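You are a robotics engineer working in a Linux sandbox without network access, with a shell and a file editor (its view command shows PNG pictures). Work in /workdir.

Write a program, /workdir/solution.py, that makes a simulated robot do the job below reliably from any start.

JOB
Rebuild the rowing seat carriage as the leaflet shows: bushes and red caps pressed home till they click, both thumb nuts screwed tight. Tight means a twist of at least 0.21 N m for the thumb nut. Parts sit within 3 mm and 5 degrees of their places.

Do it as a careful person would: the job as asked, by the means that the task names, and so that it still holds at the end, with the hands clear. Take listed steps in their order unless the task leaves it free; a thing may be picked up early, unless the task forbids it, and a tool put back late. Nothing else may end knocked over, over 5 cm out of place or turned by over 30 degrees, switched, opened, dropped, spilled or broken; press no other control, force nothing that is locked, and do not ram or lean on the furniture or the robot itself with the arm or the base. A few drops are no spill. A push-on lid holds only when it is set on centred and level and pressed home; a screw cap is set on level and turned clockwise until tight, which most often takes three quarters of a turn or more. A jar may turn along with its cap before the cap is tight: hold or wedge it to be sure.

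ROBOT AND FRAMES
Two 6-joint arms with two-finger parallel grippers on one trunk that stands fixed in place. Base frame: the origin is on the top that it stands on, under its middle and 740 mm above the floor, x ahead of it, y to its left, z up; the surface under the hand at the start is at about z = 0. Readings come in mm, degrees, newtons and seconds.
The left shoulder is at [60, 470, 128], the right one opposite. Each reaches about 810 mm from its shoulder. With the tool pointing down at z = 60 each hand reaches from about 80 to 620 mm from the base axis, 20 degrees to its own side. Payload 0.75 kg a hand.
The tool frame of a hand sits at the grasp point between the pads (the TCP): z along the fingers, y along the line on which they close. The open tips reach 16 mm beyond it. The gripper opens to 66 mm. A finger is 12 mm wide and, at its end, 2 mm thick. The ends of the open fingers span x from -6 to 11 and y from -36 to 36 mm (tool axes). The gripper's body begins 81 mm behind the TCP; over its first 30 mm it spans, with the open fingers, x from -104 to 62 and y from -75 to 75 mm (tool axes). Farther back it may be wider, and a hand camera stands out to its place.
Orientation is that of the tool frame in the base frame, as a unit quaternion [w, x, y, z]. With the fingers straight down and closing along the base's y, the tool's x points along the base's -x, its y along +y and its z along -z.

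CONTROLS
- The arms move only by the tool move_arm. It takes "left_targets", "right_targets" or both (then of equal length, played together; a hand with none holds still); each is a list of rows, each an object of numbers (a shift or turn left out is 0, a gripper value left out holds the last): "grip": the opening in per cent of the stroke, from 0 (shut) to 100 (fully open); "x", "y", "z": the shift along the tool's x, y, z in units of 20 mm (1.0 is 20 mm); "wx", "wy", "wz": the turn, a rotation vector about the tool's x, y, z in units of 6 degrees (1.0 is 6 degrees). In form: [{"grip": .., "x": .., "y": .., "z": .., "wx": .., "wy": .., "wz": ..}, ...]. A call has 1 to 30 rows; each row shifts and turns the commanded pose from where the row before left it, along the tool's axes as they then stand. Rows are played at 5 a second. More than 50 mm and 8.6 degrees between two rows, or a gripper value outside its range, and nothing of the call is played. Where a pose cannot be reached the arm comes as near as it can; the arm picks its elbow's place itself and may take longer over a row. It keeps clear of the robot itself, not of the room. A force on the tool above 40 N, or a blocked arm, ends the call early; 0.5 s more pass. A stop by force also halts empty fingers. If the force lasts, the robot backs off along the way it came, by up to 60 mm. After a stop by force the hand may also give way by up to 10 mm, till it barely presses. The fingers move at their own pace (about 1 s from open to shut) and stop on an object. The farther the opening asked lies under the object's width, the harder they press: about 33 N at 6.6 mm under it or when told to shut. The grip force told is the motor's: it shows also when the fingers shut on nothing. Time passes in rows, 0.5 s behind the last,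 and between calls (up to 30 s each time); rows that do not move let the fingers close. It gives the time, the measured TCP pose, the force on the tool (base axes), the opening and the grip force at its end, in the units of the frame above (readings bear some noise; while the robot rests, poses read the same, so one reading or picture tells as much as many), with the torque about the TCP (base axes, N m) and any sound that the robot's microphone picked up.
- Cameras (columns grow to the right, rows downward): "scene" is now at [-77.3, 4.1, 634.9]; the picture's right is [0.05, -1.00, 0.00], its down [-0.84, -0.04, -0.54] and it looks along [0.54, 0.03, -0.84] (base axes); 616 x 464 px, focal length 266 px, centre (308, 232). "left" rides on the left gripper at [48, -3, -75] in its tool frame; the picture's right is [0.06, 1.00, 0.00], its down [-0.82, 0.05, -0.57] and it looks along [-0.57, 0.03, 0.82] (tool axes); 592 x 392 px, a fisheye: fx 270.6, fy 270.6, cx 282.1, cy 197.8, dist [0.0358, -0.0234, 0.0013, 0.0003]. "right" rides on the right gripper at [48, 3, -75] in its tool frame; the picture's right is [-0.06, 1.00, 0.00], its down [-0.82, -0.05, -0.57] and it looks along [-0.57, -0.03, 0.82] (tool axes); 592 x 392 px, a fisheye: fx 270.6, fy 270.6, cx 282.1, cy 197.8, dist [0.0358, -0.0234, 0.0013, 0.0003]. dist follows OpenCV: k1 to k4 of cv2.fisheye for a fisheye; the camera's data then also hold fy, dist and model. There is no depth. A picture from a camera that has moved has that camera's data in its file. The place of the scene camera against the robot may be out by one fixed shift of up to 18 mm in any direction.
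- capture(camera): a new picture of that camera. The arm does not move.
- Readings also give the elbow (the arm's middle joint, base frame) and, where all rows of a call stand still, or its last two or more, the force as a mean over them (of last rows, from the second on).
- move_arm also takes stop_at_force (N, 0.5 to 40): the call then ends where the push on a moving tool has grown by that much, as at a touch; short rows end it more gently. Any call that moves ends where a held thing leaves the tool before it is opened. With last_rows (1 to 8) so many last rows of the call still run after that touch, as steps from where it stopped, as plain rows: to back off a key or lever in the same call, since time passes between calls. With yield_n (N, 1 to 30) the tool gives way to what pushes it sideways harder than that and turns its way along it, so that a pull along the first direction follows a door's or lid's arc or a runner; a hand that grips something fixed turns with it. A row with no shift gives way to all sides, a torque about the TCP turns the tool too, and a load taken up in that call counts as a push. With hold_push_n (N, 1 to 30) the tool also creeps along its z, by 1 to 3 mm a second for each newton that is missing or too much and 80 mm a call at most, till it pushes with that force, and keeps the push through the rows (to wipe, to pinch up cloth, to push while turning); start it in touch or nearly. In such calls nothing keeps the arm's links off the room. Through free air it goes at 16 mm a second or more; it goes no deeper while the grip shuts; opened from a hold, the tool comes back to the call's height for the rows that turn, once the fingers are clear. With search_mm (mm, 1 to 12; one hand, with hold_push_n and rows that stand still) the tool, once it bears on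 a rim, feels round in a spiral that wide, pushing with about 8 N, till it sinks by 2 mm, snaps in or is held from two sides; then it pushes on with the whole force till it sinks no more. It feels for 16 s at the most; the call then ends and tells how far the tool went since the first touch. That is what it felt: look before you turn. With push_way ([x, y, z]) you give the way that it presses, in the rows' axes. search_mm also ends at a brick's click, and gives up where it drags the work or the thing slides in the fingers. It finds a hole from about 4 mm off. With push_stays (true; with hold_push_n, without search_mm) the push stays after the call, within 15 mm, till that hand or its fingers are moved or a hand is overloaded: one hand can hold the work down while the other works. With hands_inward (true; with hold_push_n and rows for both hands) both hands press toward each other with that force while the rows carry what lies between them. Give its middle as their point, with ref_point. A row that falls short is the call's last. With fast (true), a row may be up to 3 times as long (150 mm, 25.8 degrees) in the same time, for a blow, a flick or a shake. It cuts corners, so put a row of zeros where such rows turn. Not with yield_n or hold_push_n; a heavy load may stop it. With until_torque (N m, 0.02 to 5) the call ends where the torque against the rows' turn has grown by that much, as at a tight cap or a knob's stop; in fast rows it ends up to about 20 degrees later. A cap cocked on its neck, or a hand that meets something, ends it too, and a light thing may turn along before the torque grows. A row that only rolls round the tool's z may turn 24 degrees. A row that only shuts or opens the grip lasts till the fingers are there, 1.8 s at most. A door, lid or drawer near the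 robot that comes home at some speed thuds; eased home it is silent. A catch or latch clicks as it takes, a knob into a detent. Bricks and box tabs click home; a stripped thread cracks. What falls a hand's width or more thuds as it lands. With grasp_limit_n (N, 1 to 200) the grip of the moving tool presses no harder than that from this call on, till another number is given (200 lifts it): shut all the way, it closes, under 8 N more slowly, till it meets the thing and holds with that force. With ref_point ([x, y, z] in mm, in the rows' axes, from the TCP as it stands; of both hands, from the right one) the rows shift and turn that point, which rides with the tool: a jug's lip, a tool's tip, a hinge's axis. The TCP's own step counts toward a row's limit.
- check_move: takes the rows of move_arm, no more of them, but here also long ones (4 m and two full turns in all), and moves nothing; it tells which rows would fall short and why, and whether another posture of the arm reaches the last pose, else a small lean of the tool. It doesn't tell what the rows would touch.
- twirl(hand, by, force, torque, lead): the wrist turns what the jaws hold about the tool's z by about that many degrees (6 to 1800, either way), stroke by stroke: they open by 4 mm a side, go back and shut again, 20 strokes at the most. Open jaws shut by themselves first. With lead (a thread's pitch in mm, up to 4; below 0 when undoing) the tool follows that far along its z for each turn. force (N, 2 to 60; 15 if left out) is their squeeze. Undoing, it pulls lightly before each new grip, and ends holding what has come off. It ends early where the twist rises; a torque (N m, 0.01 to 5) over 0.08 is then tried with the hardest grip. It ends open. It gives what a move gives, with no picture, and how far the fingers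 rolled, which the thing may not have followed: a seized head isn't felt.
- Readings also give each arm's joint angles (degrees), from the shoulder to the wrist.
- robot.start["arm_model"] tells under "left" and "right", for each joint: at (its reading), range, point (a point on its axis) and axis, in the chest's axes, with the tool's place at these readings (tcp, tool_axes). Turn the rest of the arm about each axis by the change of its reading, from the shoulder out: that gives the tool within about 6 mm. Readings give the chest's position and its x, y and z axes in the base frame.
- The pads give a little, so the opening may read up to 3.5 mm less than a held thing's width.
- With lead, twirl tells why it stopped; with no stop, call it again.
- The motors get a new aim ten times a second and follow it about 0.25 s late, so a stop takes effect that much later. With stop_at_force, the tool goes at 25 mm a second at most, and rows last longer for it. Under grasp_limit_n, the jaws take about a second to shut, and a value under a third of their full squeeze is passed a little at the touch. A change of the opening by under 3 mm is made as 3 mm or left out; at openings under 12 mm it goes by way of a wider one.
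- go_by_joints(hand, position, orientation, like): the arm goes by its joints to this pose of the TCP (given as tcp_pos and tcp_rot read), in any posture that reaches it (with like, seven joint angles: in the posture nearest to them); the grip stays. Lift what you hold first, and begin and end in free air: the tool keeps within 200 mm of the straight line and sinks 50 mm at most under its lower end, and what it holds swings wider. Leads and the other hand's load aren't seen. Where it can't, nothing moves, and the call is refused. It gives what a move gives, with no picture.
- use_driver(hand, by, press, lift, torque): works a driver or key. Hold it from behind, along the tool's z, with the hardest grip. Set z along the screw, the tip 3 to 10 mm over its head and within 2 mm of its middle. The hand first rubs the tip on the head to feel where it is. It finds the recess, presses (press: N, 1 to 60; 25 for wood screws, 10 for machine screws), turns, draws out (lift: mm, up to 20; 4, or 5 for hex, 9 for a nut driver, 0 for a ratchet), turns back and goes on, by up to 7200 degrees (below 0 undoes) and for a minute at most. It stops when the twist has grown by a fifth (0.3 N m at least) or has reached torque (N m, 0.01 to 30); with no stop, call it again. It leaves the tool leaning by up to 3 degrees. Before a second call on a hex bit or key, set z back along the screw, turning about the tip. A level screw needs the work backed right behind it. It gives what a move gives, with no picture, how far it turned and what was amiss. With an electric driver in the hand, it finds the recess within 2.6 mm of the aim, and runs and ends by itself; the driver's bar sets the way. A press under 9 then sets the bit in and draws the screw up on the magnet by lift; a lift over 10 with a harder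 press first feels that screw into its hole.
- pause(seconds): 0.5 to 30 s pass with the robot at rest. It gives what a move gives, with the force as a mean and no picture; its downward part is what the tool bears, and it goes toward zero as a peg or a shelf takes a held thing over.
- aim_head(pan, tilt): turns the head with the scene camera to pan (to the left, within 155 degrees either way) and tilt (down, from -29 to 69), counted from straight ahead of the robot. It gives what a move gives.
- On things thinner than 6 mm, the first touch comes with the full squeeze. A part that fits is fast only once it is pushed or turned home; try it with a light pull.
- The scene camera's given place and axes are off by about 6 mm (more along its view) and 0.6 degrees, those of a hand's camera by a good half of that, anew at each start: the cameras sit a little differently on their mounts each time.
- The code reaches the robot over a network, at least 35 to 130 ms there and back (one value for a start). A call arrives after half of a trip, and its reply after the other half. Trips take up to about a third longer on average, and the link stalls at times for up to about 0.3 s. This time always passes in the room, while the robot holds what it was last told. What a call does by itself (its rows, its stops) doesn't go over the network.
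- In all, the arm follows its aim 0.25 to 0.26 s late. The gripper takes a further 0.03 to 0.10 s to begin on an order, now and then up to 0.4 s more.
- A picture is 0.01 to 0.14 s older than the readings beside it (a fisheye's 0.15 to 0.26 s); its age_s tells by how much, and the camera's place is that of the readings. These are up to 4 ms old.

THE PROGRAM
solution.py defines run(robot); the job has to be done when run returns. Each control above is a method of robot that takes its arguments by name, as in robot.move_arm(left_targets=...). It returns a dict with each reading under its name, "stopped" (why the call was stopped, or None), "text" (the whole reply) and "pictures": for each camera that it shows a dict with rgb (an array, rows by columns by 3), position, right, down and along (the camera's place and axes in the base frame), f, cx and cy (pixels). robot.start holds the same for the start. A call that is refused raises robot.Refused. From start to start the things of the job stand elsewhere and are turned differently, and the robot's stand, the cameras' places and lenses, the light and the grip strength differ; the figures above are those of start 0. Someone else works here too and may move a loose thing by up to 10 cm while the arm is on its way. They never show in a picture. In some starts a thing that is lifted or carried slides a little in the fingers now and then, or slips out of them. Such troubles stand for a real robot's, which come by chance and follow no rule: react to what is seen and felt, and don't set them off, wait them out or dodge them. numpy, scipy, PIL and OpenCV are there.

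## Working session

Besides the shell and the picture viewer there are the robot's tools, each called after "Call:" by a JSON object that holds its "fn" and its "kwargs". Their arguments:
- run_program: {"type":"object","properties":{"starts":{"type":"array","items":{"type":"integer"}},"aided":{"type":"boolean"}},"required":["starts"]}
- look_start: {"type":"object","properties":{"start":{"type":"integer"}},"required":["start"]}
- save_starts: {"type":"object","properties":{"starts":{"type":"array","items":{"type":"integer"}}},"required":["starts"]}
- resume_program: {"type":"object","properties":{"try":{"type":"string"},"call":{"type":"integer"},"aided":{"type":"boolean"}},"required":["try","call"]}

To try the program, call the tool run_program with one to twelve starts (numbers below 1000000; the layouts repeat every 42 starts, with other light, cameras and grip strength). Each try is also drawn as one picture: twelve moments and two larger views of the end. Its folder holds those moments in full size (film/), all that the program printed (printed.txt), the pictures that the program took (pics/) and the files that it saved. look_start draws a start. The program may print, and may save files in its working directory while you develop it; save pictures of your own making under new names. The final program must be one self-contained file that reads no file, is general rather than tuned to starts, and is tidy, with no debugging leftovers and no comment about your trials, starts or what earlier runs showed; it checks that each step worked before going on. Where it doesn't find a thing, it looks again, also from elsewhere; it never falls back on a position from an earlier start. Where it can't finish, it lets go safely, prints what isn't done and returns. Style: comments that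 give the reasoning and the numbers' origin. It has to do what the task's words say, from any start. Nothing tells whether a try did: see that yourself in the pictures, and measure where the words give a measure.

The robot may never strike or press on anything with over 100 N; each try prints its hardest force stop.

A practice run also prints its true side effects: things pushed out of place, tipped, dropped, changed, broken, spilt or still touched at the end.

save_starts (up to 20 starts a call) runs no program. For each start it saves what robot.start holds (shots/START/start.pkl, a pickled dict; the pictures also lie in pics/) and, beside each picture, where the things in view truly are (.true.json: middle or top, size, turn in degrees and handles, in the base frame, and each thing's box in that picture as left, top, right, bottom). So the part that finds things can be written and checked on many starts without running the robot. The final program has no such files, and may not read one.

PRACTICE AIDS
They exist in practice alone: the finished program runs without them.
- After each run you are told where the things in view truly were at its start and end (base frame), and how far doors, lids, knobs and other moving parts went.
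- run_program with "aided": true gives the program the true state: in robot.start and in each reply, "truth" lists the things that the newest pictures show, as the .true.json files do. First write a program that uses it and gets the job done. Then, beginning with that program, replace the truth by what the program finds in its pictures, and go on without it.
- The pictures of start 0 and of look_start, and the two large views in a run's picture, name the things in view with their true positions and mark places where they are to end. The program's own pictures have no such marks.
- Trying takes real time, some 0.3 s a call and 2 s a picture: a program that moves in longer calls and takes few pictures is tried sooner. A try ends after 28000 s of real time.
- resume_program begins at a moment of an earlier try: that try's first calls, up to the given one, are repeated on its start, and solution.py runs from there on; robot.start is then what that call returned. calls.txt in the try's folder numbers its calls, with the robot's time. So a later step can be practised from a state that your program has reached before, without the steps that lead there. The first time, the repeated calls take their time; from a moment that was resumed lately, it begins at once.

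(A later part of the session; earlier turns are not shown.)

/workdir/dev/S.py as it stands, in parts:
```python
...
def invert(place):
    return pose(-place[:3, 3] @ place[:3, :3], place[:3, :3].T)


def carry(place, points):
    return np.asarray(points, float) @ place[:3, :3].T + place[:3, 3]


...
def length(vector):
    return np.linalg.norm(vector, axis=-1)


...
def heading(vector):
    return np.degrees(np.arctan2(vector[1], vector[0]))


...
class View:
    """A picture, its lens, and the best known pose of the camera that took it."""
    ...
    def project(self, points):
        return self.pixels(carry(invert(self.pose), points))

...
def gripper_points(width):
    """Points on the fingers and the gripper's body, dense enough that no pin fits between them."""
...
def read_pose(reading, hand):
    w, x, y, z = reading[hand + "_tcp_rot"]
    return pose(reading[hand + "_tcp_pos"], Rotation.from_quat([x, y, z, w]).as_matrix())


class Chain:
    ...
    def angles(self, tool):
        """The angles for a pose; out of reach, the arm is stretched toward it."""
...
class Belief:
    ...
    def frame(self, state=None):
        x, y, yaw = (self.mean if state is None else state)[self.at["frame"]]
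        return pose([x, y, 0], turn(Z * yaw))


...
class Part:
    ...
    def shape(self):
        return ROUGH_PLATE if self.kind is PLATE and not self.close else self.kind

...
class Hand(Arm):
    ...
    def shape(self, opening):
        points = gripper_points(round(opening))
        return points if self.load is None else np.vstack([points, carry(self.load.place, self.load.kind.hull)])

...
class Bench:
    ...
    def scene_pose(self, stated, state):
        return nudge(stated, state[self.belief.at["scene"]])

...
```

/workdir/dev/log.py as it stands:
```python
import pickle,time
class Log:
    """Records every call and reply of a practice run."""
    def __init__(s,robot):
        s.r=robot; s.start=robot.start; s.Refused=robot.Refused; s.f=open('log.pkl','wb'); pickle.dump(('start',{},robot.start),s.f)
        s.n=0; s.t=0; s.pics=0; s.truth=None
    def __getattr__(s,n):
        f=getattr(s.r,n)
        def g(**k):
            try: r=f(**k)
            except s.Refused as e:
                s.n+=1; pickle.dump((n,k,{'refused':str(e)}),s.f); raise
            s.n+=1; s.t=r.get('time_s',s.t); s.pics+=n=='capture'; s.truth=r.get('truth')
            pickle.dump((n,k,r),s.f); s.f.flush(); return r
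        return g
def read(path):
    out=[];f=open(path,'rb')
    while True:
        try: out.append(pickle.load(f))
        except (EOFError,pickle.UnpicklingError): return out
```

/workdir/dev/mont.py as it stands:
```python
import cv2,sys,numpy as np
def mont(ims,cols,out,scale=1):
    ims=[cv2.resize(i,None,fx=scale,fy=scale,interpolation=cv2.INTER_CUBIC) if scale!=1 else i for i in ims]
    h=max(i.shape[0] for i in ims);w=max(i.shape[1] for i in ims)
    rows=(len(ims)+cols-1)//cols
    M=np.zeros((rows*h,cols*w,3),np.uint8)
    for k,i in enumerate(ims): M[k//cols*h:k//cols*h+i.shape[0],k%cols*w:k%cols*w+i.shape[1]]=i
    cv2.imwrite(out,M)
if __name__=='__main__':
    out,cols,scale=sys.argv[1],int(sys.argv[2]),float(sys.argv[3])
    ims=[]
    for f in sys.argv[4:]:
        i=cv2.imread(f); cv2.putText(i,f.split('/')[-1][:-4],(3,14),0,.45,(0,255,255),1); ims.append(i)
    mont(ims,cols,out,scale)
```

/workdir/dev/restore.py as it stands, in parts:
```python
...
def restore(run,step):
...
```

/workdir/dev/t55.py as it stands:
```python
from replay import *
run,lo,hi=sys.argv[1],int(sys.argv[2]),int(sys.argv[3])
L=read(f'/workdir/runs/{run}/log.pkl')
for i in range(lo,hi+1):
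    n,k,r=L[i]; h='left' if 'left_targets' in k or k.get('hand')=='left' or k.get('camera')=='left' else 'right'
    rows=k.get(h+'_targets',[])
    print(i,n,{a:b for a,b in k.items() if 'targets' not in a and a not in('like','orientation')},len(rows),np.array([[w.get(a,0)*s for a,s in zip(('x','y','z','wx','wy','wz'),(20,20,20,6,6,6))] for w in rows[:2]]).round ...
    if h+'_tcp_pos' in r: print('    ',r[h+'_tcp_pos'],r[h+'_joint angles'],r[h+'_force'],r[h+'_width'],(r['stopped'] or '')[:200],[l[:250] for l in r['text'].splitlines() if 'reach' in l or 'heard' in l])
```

```bash
cd /workdir; grep -n "" runs/026_start45/notes.txt | sed -n '/STEP 14/,$p' | cut -c1-200 | head -50;  grep -n "" runs/026_start53/notes.txt | sed -n '/STEP 14/,$p' | cut -c1-200 | head -50
```

```text
425:[533 p113 t878] STEP 14 push cap
426:[536 p114 t883] loose
427:[537 p115 t883] loose
428:[539 p116 t889]    sees
429:[541 p117 t894]    sees
430:[543 p118 t898]    sees push cap [ 436.  -156.     8.9] 90 0.49;
431:[543 p118 t898] candidate push cap 58.15 right [ 436.  -156.     8.9] [1. 0. 0.] 0.49 0.00 -12
432:[545 p119 t901]    sees push cap [ 435.2 -156.8    8. ] 180 0.97;
433:[545 p119 t901] candidate push cap 8.27 right [ 435.2 -156.8    8. ] [ 0.  0. -1.] 0.97 -80.14 -40
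434:[547 p120 t904]    other 0.35 1.00 [-0. -0.  1.]
435:[547 p120 t904]    near 1.00 [  -0.6    0.8  -15.7 -180.     0.    -0.1]
436:[549 p121 t910]    near 1.00 [ 1.3 -0.6  0.4  0.  -0.   0. ]
437:[550 p121 t912]    settle [ 0.4 -0.3 -1.1] [-0.1 -0.2 -0.1]
438:[551 p121 t914]    reach [  0.2  -1.4 -19.7] [-0.6 -0.3 -0.4] [-0.2, 0.5, 0.9] stopp
439:[552 p121 t915]    reach [  0.1  -1.2 -19.7] [-0.5 -0.4 -0.4] [-1.5, -1.1, 1.0] stopp
440:[552 p121 t915] TROUBLE the fingers met something above the push cap 
441:[557 p122 t923] loose
442:[558 p123 t923] loose
443:[559 p124 t923] loose
444:[561 p125 t928]    sees
445:[563 p126 t934]    sees
446:[565 p127 t937]    sees push cap [ 436.  -156.8    8.9] 90 0.52;
447:[567 p128 t940]    sees push cap [ 435.2 -156.8    8. ] 180 0.48;
448:[569 p129 t943]    sees push cap [ 435.2 -156.8    8. ] 180 0.48;
449:[571 p130 t946]    sees push cap [ 435.2 -156.8    8. ] 180 0.48;
450:[573 p131 t949]    sees push cap [ 435.2 -156.8    8. ] 180 0.98;
451:[573 p131 t949] candidate push cap 40.28 right [ 435.2 -156.8    8. ] [ 0.  0. -1.] 0.98 114.86 48
452:[575 p132 t953]    sees push cap [ 435.2 -155.2    8. ] 0 0.97;
453:[575 p132 t953] candidate push cap 11.91 right [ 435.2 -155.2    8. ] [0. 0. 1.] 0.97 40.00 0
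454:[577 p133 t957]    other 0.97 0.28 [-0.  0. -1.]
455:[577 p133 t957]    near 0.97 [ 0.4 -1.3  0.3  0.   0.   0. ]
456:[578 p133 t960]    settle [ 1.5 -1.9 -1.5] [-0.2 -0.1 -0. ]
457:[579 p133 t962]    settle [ 1.  -1.6 -1.8] [-0.   0.1 -0. ]
458:[580 p133 t963]    settle [ 1.3 -1.3 -1.9] [0.1 0.1 0.1]
459:[581 p133 t964]    reach [  0.9  -1.8 -20.9] [ 0.1  0.3 -0. ] [1.0, 0.7, 0.6] stopp
460:[582 p133 t966]    reach [  0.8  -3.1 -20.8] [-0.3  0.   0.1] [-2.3, -0.9, 0.6] stopp
461:[582 p133 t966] TROUBLE the fingers met something above the push cap 
462:[587 p134 t973] loose
463:[588 p135 t973] loose
464:[589 p136 t973] loose
465:[591 p137 t979]    sees
466:[593 p138 t984]    sees
467:[595 p139 t988]    sees push cap [ 438.2 -163.2    8.9] 90 0.52;
468:[597 p140 t990]    sees push cap [ 436.  -156.8    8. ] 180 0.43;
469:[599 p141 t994]    sees push cap [ 436.  -156.8    8. ] 180 0.43;
470:[601 p142 t996]    sees push cap [ 436.  -156.8    8. ] 180 0.43;
471:[603 p143 t999]    sees push cap [ 435.2 -156.8    8. ] 180 0.98;
472:[603 p143 t999] candidate push cap 58.28 right [ 435.2 -156.8    8. ] [ 0.  0. -1.] 0.98 114.86 48
473:[605 p144 t1003]    sees push cap [ 434.5 -154.5    8. ] 0 0.98;
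474:[605 p144 t1003] candidate push cap 32.08 right [ 434.5 -154.5    8. ] [0. 0. 1.] 0.98 160.12 12
480:[604 p122 t1010] STEP 14 push cap
481:[604 p122 t1010] candidate push cap 4.02 right [ 378.5 -167.2    8. ] [0. 0. 1.] 0.68 -46.44 -12
482:[607 p123 t1014]    sees push cap [ 381.8 -168.     8. ] 0 0.99;
483:[607 p123 t1014] candidate push cap -5.18 right [ 381.8 -168.     8. ] [0. 0. 1.] 0.99 -106.80 0
484:[609 p124 t1018]    near 1.00 [-0.1  0.4 -0.5 -0.   0.1 -0. ]
485:[610 p124 t1020]    settle [ 0.1 -0.1 -0.7] [-0.1 -0.2  0.6]
486:[611 p124 t1022]    reach [  0.2  -0.5 -19.6] [-0.2 -0.3  0.4] [0.7, 0.9, 2.9] stopp
487:[612 p124 t1023]    reach [  1.4   1.2 -19.7] [ 0.2 -0.7  0.2] [-0.9, -1.6, -0.6] stopp
488:[612 p124 t1023] TROUBLE the fingers met something above the push cap 
489:[617 p125 t1032] loose
490:[618 p126 t1032] loose
491:[619 p127 t1032] loose
492:[621 p128 t1038]    sees
493:[623 p129 t1044]    sees
494:[625 p130 t1047]    sees
495:[627 p131 t1050]    sees
496:[629 p132 t1052]    sees push cap [ 384. -168.    8.] 0 0.94;
497:[629 p132 t1052] candidate push cap 19.50 right [ 384. -168.    8.] [0. 0. 1.] 0.94 43.00 0
498:[631 p133 t1054]    sees push cap [ 383.2 -168.     8. ] 0 1.00;
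499:[631 p133 t1054] candidate push cap 11.73 right [ 383.2 -168.     8. ] [0. 0. 1.] 1.00 43.06 0
500:[633 p134 t1056]    other 0.97 0.27 [ 0.  0. -1.]
501:[633 p134 t1056]    near 0.97 [ 0.3  0.  -0.3  0.  -0.1 -0. ]
502:[634 p134 t1059]    settle [ 1.5 -1.8  0. ] [-0.4 -0.5 -0.1]
503:[635 p134 t1060]    settle [ 1.7 -0.6 -0.3] [-0.1 -0.4  0.6]
504:[636 p134 t1061]    settle [ 1.  -1.  -0.5] [-0.1 -0.1  0.4]
505:[637 p134 t1063]    reach [  0.   -2.1 -19.6] [-0.4  0.3 -0.4] [1.4, -0.4, 1.8] stopp
506:[638 p134 t1064]    reach [  1.4  -2.3 -19.3] [-0.4 -0.2  0.2] [-2.7, -1.9, -0.8] stopp
507:[638 p134 t1064] TROUBLE the fingers met something above the push cap 
508:[643 p135 t1072] loose
509:[644 p136 t1072] loose
510:[645 p137 t1072] loose
511:[647 p138 t1077]    sees
512:[649 p139 t1083]    sees
513:[651 p140 t1086]    sees
514:[653 p141 t1088]    sees
515:[655 p142 t1091]    sees push cap [ 384. -168.    8.] 0 0.95;
516:[655 p142 t1091] candidate push cap 37.90 right [ 384. -168.    8.] [0. 0. 1.] 0.95 88.00 0
517:[657 p143 t1094]    sees push cap [ 384.  -167.2    8. ] 0 0.98;
518:[657 p143 t1094] candidate push cap 29.81 right [ 384.  -167.2    8. ] [0. 0. 1.] 0.98 88.07 0
519:[659 p144 t1096]    other 0.98 0.27 [-0.  0. -1.]
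520:[659 p144 t1096]    near 0.98 [-0.6  0.2 -0.2  0.  -0.  -0. ]
521:[660 p144 t1099]    settle [ 1.6 -0.7 -0.6] [ 0.4 -0.1 -0.9]
522:[661 p144 t1100]    settle [ 1.3  0.3 -1. ] [0.5 0.1 0.1]
523:[662 p144 t1102]    reach [ -0.1  -0.5 -20. ] [ 0.2  0.4 -0. ] [0.6, 0.6, 0.8] stopp
524:[663 p144 t1103]    reach [  1.1   0.4 -21. ] [ 0.6  0.  -0. ] [-2.7, -2.6, 0.5] stopp
525:[663 p144 t1103] TROUBLE the fingers met something above the push cap 
526:[668 p145 t1111] loose
527:[669 p146 t1111] loose
528:[670 p147 t1111] loose
529:[672 p148 t1116]    sees
```

```bash
cd /workdir/dev; python3 t55.py 026_start45 549 554 | cut -c1-420;  python3 t55.py 026_start53 609 613 | cut -c1-420; python3 t55.py 026_start53 636 639 | cut -c1-420; COLS=2 SCALE=1 python3 pics.py 2 1 026_start45:549,577 026_start53:609,633 2>&1 | tail -3; cat pics.py
```

```text
549 capture {'camera': 'right'} 0 []
550 move_arm {} 10 [[3.1, 1.1, 12.4, -0.4, 0.8, 0.1], [-0.3, 0.1, 7.0, -0.1, 0.0, 0.0]]
     [432.5, -162.7, 38.8] [39.0, 33.1, 0.0, 78.1, 1.3, 71.8, -0.4] [0.3, -1.1, 7.1] 30.1  []
551 move_arm {'stop_at_force': 8.0} 7 [[-0.1, -0.1, 3.5, 0.0, 0.2, 0.0], [-0.3, -2.0, 3.7, 0.6, 0.2, -0.2]]
     [432.7, -161.6, 38.4] [38.9, 33.1, 0.0, 78.1, 1.7, 71.6, -0.9] [-0.2, 0.5, 0.9] 30.1 stopped in row 4 (right hand): the force on the tool changed by as much as was asked; the commanded pose now lies on the row's line, as far along as the tool got []
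552 move_arm {'stop_at_force': 8.0} 6 [[-0.3, -0.5, 4.3, 0.1, 0.3, 0.2], [-0.1, -0.4, 4.5, 0.1, 0.3, 0.1]]
     [432.9, -161.8, 38.4] [38.9, 33.2, 0.0, 78.0, 1.7, 71.8, -0.8] [-1.5, -1.1, 1.0] 30.1 stopped in row 4 (right hand): the force on the tool changed by as much as was asked; the commanded pose now lies on the row's line, as far along as the tool got []
553 move_arm {} 4 [[0.5, 0.2, -23.4, 0.1, -1.9, -0.1], [-5.1, 0.4, -18.4, 0.0, -1.7, -0.1]]
     [436.7, -160.0, 74.4] [38.9, 30.7, 0.0, 75.1, 1.4, 75.8, -0.7] [-0.3, -0.3, -1.1] 30.1  []
554 move_arm {} 4 [[2.1, 0.3, -11.5, -0.0, -0.4, -0.0], [-4.0, 0.4, -17.2, -0.0, -1.3, -0.1]]
     [439.1, -159.0, 107.7] [38.9, 28.3, 0.0, 72.5, 1.1, 78.9, -0.7] [0.1, 0.0, -2.3] 30.1  []
609 capture {'camera': 'right'} 0 []
610 move_arm {} 10 [[1.4, 0.7, 7.5, 0.0, -0.0, -0.0], [-0.1, -0.1, 7.2, 0.0, -0.0, -0.0]]
     [379.9, -170.1, 39.9] [43.2, 23.6, 0.0, 94.2, -0.2, 62.7, 150.2] [1.2, 0.6, 5.8] 30.0  []
611 move_arm {'stop_at_force': 8.0} 6 [[-0.0, -0.0, 4.4, 0.2, -0.3, -0.1], [0.1, 0.1, 4.5, 0.1, -0.2, -0.1]]
     [379.8, -169.7, 39.8] [43.2, 23.6, 0.0, 94.2, 0.0, 62.6, 149.9] [0.7, 0.9, 2.9] 30.0 stopped in row 3 (right hand): the force on the tool changed by as much as was asked; the commanded pose now lies on the row's line, as far along as the tool got []
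612 move_arm {'stop_at_force': 8.0} 6 [[-0.5, 0.1, 4.4, 0.1, -0.4, -0.1], [0.1, 0.1, 4.5, 0.1, -0.3, -0.1]]
     [378.6, -171.1, 39.9] [43.2, 23.6, 0.0, 94.1, 0.0, 63.2, 149.9] [-0.9, -1.6, -0.6] 30.0 stopped in row 4 (right hand): the force on the tool changed by as much as was asked; the commanded pose now lies on the row's line, as far along as the tool got []
613 move_arm {} 5 [[-0.9, -0.5, -21.3, -0.7, 1.2, 0.0], [-0.3, 0.0, -8.9, -0.4, 0.6, -0.0]]
     [381.8, -169.1, 81.0] [43.2, 19.9, 0.0, 91.4, -0.2, 67.9, 149.9] [0.5, -0.3, -1.6] 30.0  []
636 move_arm {} 3 [[-0.9, -0.6, -0.0, 0.2, -0.2, -0.7], [-0.2, -0.4, -0.0, 0.1, -0.1, -0.2]]
     [383.2, -165.3, 39.9] [43.4, 24.5, 0.0, 92.6, -0.2, 63.4, 0.4] [-0.9, 1.7, 8.8] 30.0  []
637 move_arm {'stop_at_force': 8.0} 6 [[-0.2, 0.0, 3.6, 0.0, 0.2, -0.0], [-0.2, -0.2, 4.4, 0.1, 0.3, -0.1]]
     [384.1, -164.2, 40.0] [43.4, 24.5, 0.0, 92.6, -0.2, 63.0, -0.2] [1.4, -0.4, 1.8] 30.0 stopped in row 4 (right hand): the force on the tool changed by as much as was asked; the commanded pose now lies on the row's line, as far along as the tool got []
638 move_arm {'stop_at_force': 8.0} 6 [[-1.0, 1.6, 3.7, -0.4, -0.0, 0.8], [0.2, -0.3, 4.5, 0.1, 0.4, 0.1]]
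     [382.9, -164.1, 39.7] [43.4, 24.6, 0.0, 92.5, 0.2, 63.3, 0.1] [-2.7, -1.9, -0.8] 30.0 stopped in row 4 (right hand): the force on the tool changed by as much as was asked; the commanded pose now lies on the row's line, as far along as the tool got []
639 move_arm {} 5 [[-1.1, -0.3, -21.8, 0.0, -2.0, 0.0], [0.2, 2.6, -8.9, -0.8, -0.6, 0.4]]
     [385.2, -159.3, 79.3] [43.4, 21.2, 0.0, 89.8, 0.8, 67.4, 0.7] [0.3, 0.1, -1.2] 30.0  []
import sys,cv2,glob,numpy as np
from mont import mont
from log import read
ims=[]
for spec in sys.argv[3:]:
    run,ns=spec.split(':'); L=read(f'/workdir/runs/{run}/log.pkl')
    for n in ns.split(','):
        (c,p),=L[int(n)][2]['pictures'].items(); i=p['rgb'][:,:,::-1].copy()
        if c!='scene': i=i[::-1,::-1].copy()
        cv2.putText(i,run+' '+n,(3,14),0,.5,(0,255,255),1); ims.append(i)
mont(ims,int(sys.argv[1]),'/workdir/tmp/a.png',float(sys.argv[2]))
```

View /workdir/runs/026_start53/film.png

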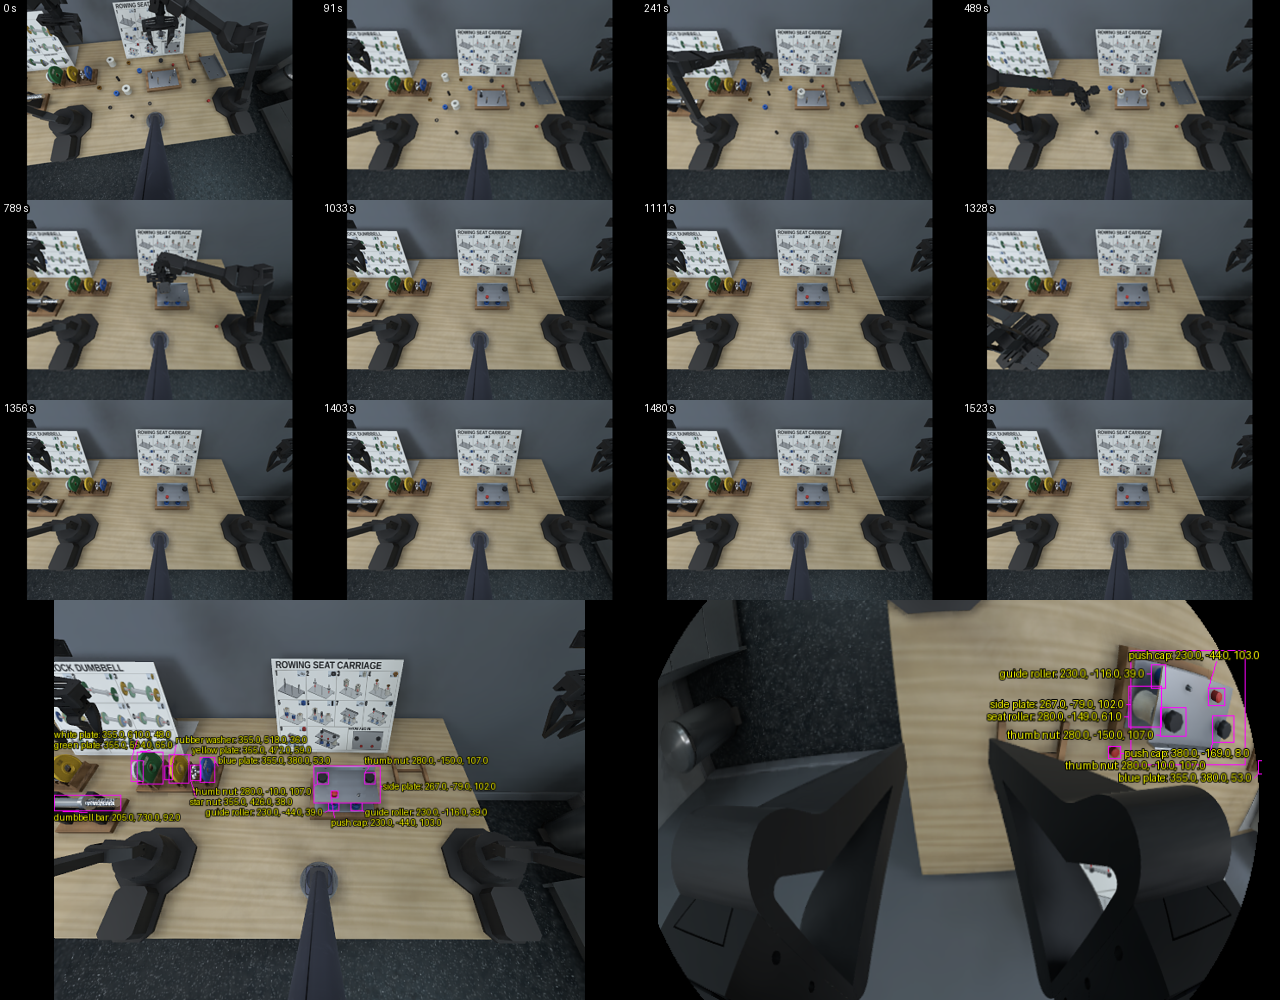

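```bash
cd /workdir/dev; cat restore.py; cat t79.py | head -30; python3 - <<'E'
import cv2,numpy as np
a=cv2.imread('/workdir/start0/pics/000_scene.png'); print(a.shape)
import pickle
from log import read
L=read('/workdir/runs/026_start53/log.pkl')
p=L[0][2]['pictures']
ims=[cv2.resize(p['scene']['rgb'][0:150,60:500,::-1],None,fx=2.7,fy=2.7,interpolation=cv2.INTER_CUBIC)]
g=lambda i:(255*(i/255.)**0.5).astype(np.uint8)
l=np.hstack([p['left']['rgb'][::-1,::-1,::-1],p['right']['rgb'][::-1,::-1,::-1]])
w=l.shape[1]
cv2.imwrite('/workdir/tmp/a.png',g(np.vstack([ims[0][:,:w],l])))
E
```

```text
from replay import *
import pickle,S
S.say=lambda *a:None; S.keep=lambda *a,**k:None
def states(run):
    f=open(f'/workdir/runs/{run}/states.pkl','rb'); out={}
    while True:
        try: d,n,s=pickle.load(f); out[d]=(n,s)
        except EOFError: return out
def restore(run,step):
    n,s=states(run)[step]; R=Replay(run); R.n=n; job=Job(R); b=job.belief; r=job.room
    b.mean,b.cov=s['mean'].copy(),s['cov'].copy(); K={k.name:k for k in KINDS+[PLATE]}
    r.fitted=[Part(K[k],p,sc,c) for k,p,sc,c in s['fitted']]
    # the first scene picture gives the table's edges
    i=next(i for i,x in enumerate(R.L) if x[0]=='capture' and x[1]['camera']=='scene')
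    v=View(R.L[i][2]['pictures']['scene']); fitted=r.fitted; r.fitted=[]; job.study(v); r.fitted=fitted
    r.loose=[Part(K[k],p,sc,c) for k,p,sc,c in s['loose']]; r.upset={K[k] for k in s['upset']}
    r.heights=s['heights'].astype(float); r.carve(v,0)
    for h,d in zip(job.hands,s['hands']):
        for k,x in d.items(): setattr(h,k,x)
    return job,R
from restore import *
import time
job,R=restore('024_start38',5); h=job.left; room=job.room
part=min((p for p in room.loose if p.kind is BUSH),key=lambda p:abs(p.middle[1]-170))
def show():
    tool=h.above(part,h.grasp(part,90.57,-24),85-16)
    A=[h.nearest(shifted(tool,-d*tool[:3,2])) for d in range(-45,250,15)]
    print([round(h.gap(a,h.shape(66))) for a in A]); print([round(room.clearance(carry(h.tool(a),h.shape(66))).min()) for a in A])
show(); a=heightmap(room)
h.note(R.L[207][2]); R.n=207; v=h.look(); t=time.time(); room.carve(v,520); print(time.time()-t); show()
cv2.imwrite('/workdir/tmp/a.png',heightmap(room))
(464, 616, 3)
```

View /workdir/tmp/a.png

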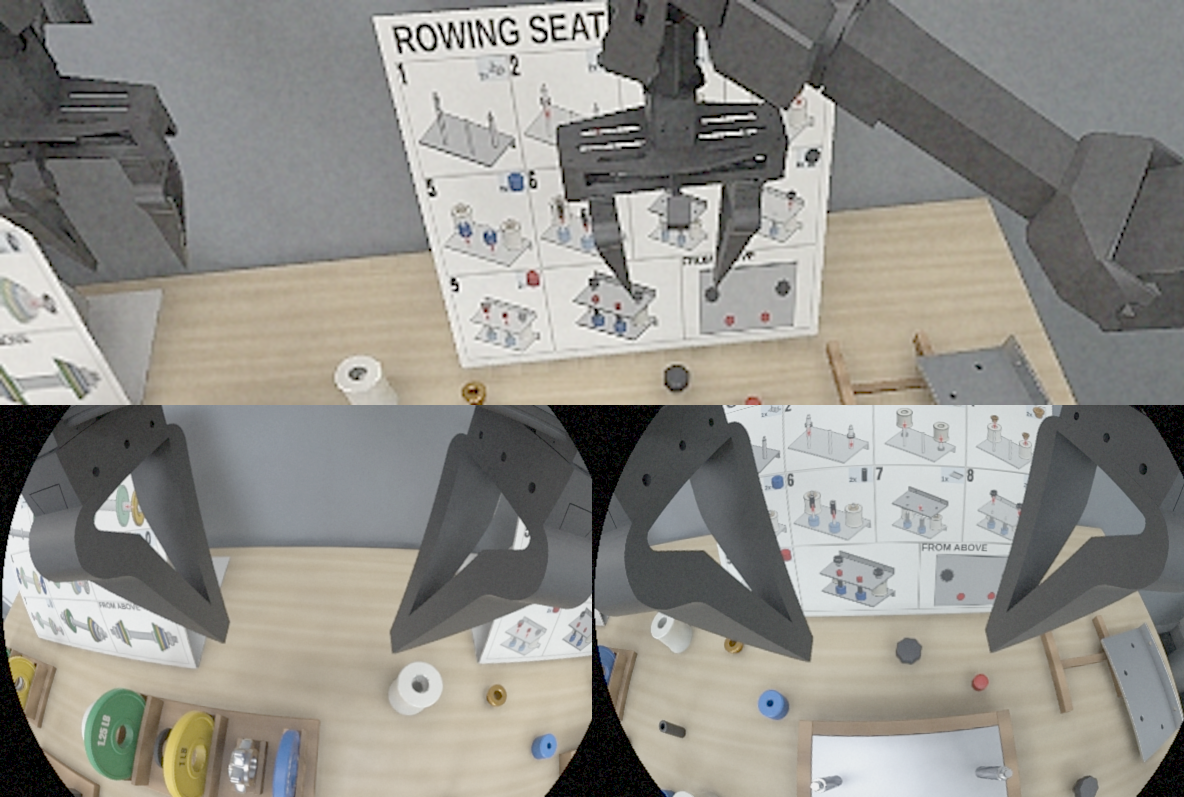

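```bash
cd /workdir/dev; cat > t90.py <<'E'
from restore import *
ims=[]
for run in ('026_start53','026_start45'):
    job,R=restore(run,14); h=job.right
    st=R.L[0][2]; v=View(st['pictures']['scene'])
    v.pose=job.scene_pose(v.pose,job.belief.mean)
    tool=h.tool(h.chain.angles(read_pose(st,'right')))
    c=v.project(carry(tool,[[0,0,-60]]))[0].astype(int); K=8
    x0,y0=max(c[0]-62,0),max(c[1]-65,0)
    im=cv2.resize((255*(v.rgb[y0:y0+120,x0:x0+124,::-1]/255)**.5).astype(np.uint8),None,fx=K,fy=K,interpolation=cv2.INTER_CUBIC)
    def dot(P,col):
        for p in (v.project(carry(tool,P))-[x0,y0]+.5)*K: cv2.circle(im,tuple(p.astype(int)),3,col,-1)
    dot(gripper_points(66),(0,255,0)); dot([[x,y,-72] for x in(-22,22) for y in(-75,75)],(0,0,255))
    ims.append(im)
cv2.imwrite('/workdir/tmp/a.png',cv2.resize(np.hstack(ims),None,fx=.7,fy=.7,interpolation=cv2.INTER_AREA))
E
python3 t90.py
```

```text
(no output)
```

View /workdir/tmp/a.png

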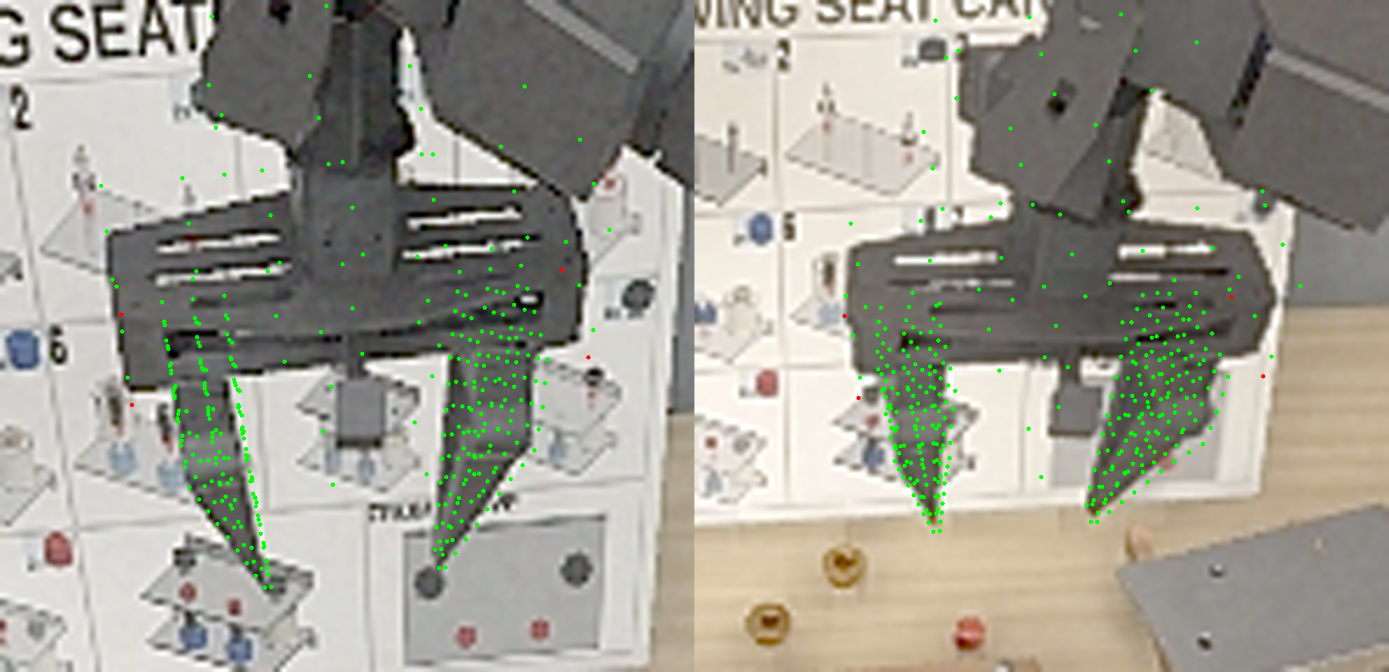

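```bash
cd /workdir/dev; python3 pics.py 2 1 026_start45:549,577 026_start53:609,633; cat > t91.py <<'E'
from restore import *
import re
np.set_printoptions(precision=1,suppress=True,linewidth=200)
for run in ('026_start53','026_start45','025_start48'):
    job,R=restore(run,14); h=job.right; F=job.belief.frame(); print(run,F[:3,3])
    N=open(f'/workdir/runs/{run}/notes.txt').read().splitlines()
    for l in N:
        if 'met something' in l and 'Stopped' not in l or ('grip 17' in l and int(l[1:].split()[0])>R.n):
            n=int(l[1:].split()[0]); r=R.L[n][2]
            t=invert(F)@h.tool(h.chain.angles(read_pose(r,'right')))
            fl=carry(invert(t),np.array([[57,y,113] for y in np.arange(-95,96,1.)]))
            i=abs(fl[:,0]).argmin()
            print(n,l.split(']')[1][:14],t[:3,3],'x-head',round(heading(t[:3,0])),'z',t[:3,2]*57.3,'| flange',fl[0],fl[i],fl[length(fl[:,:2]).argmin()],'nut',carry(invert(t),[13.5,-70,119.5]))
E
python3 t91.py
```

```text
026_start53 [269.4 -76.8   0. ]
612  TROUBLE the f [110.  -94.5  39.8] x-head 73 z [ -0.7  -0.3 -57.3] | flange [-16.6 -51.3 -72.5] [ -0.3 -56.3 -72.6] [-15.6 -51.6 -72.5] nut [  -5.5 -100.3  -78.6]
638  TROUBLE the f [114.4 -87.6  39.6] x-head -137 z [ -0.3   0.3 -57.3] | flange [ 47.2  34.  -73.1] [ -0.3  85.4 -72.7] [ 42.5  39.1 -73.1] nut [ 62.2  81.9 -79.3]
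663  TROUBLE the f [114.3 -88.9  41.4] x-head -137 z [ -0.   -0.7 -57.3] | flange [ 46.6  34.1 -71.5] [  0.2  83.8 -72.3] [ 41.9  39.2 -71.6] nut [ 61.4  82.  -78.3]
687  TROUBLE the f [111.1 -94.1  39.1] x-head 73 z [ -1.    0.8 -57.3] | flange [-15.7 -53.1 -73. ] [ -0.4 -57.6 -72.8] [-15.7 -53.1 -73. ] nut [  -4.2 -102.   -78.4]
713  TROUBLE the f [113.6 -89.2  40.6] x-head -136 z [ -0.   -0.3 -57.3] | flange [ 45.2  34.8 -72.3] [  0.1  81.7 -72.7] [ 41.   39.1 -72.3] nut [ 59.3  82.9 -78.9]
819  TROUBLE the f [109.5 -94.3  39.3] x-head 73 z [ -1.5   0.7 -57.3] | flange [-15.5 -52.1 -72.3] [ -0.2 -56.8 -72.1] [-15.5 -52.1 -72.3] nut [  -4.2 -101.2  -77.4]
844  TROUBLE the f [114.2 -89.4  39.6] x-head -137 z [ -0.4   0.2 -57.3] | flange [ 45.8  35.5 -73. ] [ -0.   84.4 -72.8] [ 42.4  39.1 -73. ] nut [ 60.4  83.5 -79.2]
868  TROUBLE the f [111.5 -93.6  40.3] x-head 74 z [  0.2   0.3 -57.3] | flange [-15.7 -52.  -72.8] [ -0.2 -56.3 -72.8] [-14.7 -52.2 -72.8] nut [  -3.2 -100.6  -79.3]
894  TROUBLE the f [109.2 -94.1  39.7] x-head 73 z [ -0.6  -0.3 -57.3] | flange [-16.3 -50.3 -72.8] [ -0.  -55.2 -72.8] [-15.4 -50.6 -72.8] nut [ -4.9 -99.2 -78.9]
026_start45 [323.5 -78.8   0. ]
552  TROUBLE the f [114.  -75.6  41.3] x-head -140 z [ -0.4   0.4 -57.3] | flange [ 56.2  22.6 -71.4] [  0.1  89.2 -70.8] [ 44.   37.2 -71.3] nut [ 73.4  69.8 -77.4]
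582  TROUBLE the f [112.9 -73.6  42. ] x-head -140 z [ -0.    0.3 -57.3] | flange [ 56.5  19.3 -71.1] [ -0.1  87.9 -70.6] [ 43.2  35.5 -70.9] nut [ 74.2  66.3 -77.4]
612  TROUBLE the f [112.6 -76.2  42.4] x-head -140 z [ -0.1  -0.2 -57.3] | flange [ 54.9  21.1 -70.5] [  0.3  86.2 -70.8] [ 42.7  35.7 -70.5] nut [ 72.2  68.2 -77. ]
642  TROUBLE the f [112.6 -75.4  44.2] x-head -140 z [ -0.2  -0.2 -57.3] | flange [ 55.5  20.7 -68.6] [  0.2  86.6 -68.8] [ 42.7  36.  -68.6] nut [ 72.8  67.8 -75. ]
696  TROUBLE the f [115.6 -71.3  41.8] x-head -140 z [  0.4   0.8 -57.3] | flange [ 59.1  19.9 -72. ] [  0.2  90.5 -70.7] [ 44.4  37.5 -71.7] nut [ 76.4  67.  -78.4]
796  TROUBLE the f [112.8 -76.5  41.8] x-head -140 z [ -0.3   0.1 -57.3] | flange [ 54.7  22.3 -71. ] [ -0.2  87.2 -70.8] [ 43.1  36.1 -70.9] nut [ 71.8  69.5 -77.2]
827  TROUBLE the f [113.1 -74.1  44.5] x-head -140 z [  0.3  -0.1 -57.3] | flange [ 56.2  19.9 -68.7] [  0.2  86.4 -68.9] [ 42.7  36.  -68.8] nut [ 73.4  67.  -75.5]
857  TROUBLE the f [113.4 -75.5  41.9] x-head -140 z [ -0.    0.4 -57.3] | flange [ 55.5  21.6 -71.1] [ -0.2  88.3 -70.6] [ 43.3  36.1 -71. ] nut [ 72.9  68.7 -77.5]
891  TROUBLE the f [112.8 -75.7  43.5] x-head -140 z [  0.2  -0.5 -57.3] | flange [ 55.3  20.7 -69.5] [  0.3  85.6 -70.2] [ 42.3  36.  -69.6] nut [ 72.3  67.9 -76.3]
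025_start48 [313.6 -80.8   0. ]
599  TROUBLE the f [112.3 -80.9  40.9] x-head -140 z [ -0.    0.5 -57.3] | flange [ 51.1  25.2 -72.2] [ -0.2  86.6 -71.5] [ 42.1  36.  -72.1] nut [ 68.4  72.4 -78.4]
621  TROUBLE the f [113.4 -81.9  41.2] x-head -140 z [  0.4   0.6 -57.3] | flange [ 50.6  26.6 -72.3] [  0.3  86.2 -71.4] [ 42.9  35.8 -72.2] nut [ 67.6  73.8 -78.8]
643  TROUBLE the f [114.2 -80.9  41.4] x-head -140 z [  0.6   0.6 -57.3] | flange [ 51.8  26.  -72.4] [ -0.2  88.1 -71.5] [ 43.5  36.  -72.2] nut [ 69.   73.1 -79.1]
666     grip 17.20 [107.9 -84.2  20. ] x-head -20 z [-12.2   3.4 -55.9] | flange [-63.6  28.7 -80.5] [-63.6  28.7 -80.5] [-65.6  23.1 -80.2] nut [-113.2   19.9  -76.1]
681     grip 17.20 [147.8 -58.8  19.8] x-head -125 z [ -1.3  -0.7 -57.3] | flange [ 84.3  54.  -90.7] [ -0.4 114.3 -92. ] [ 54.2  75.4 -91.1] nut [ 89.3 104.  -96.5]
```

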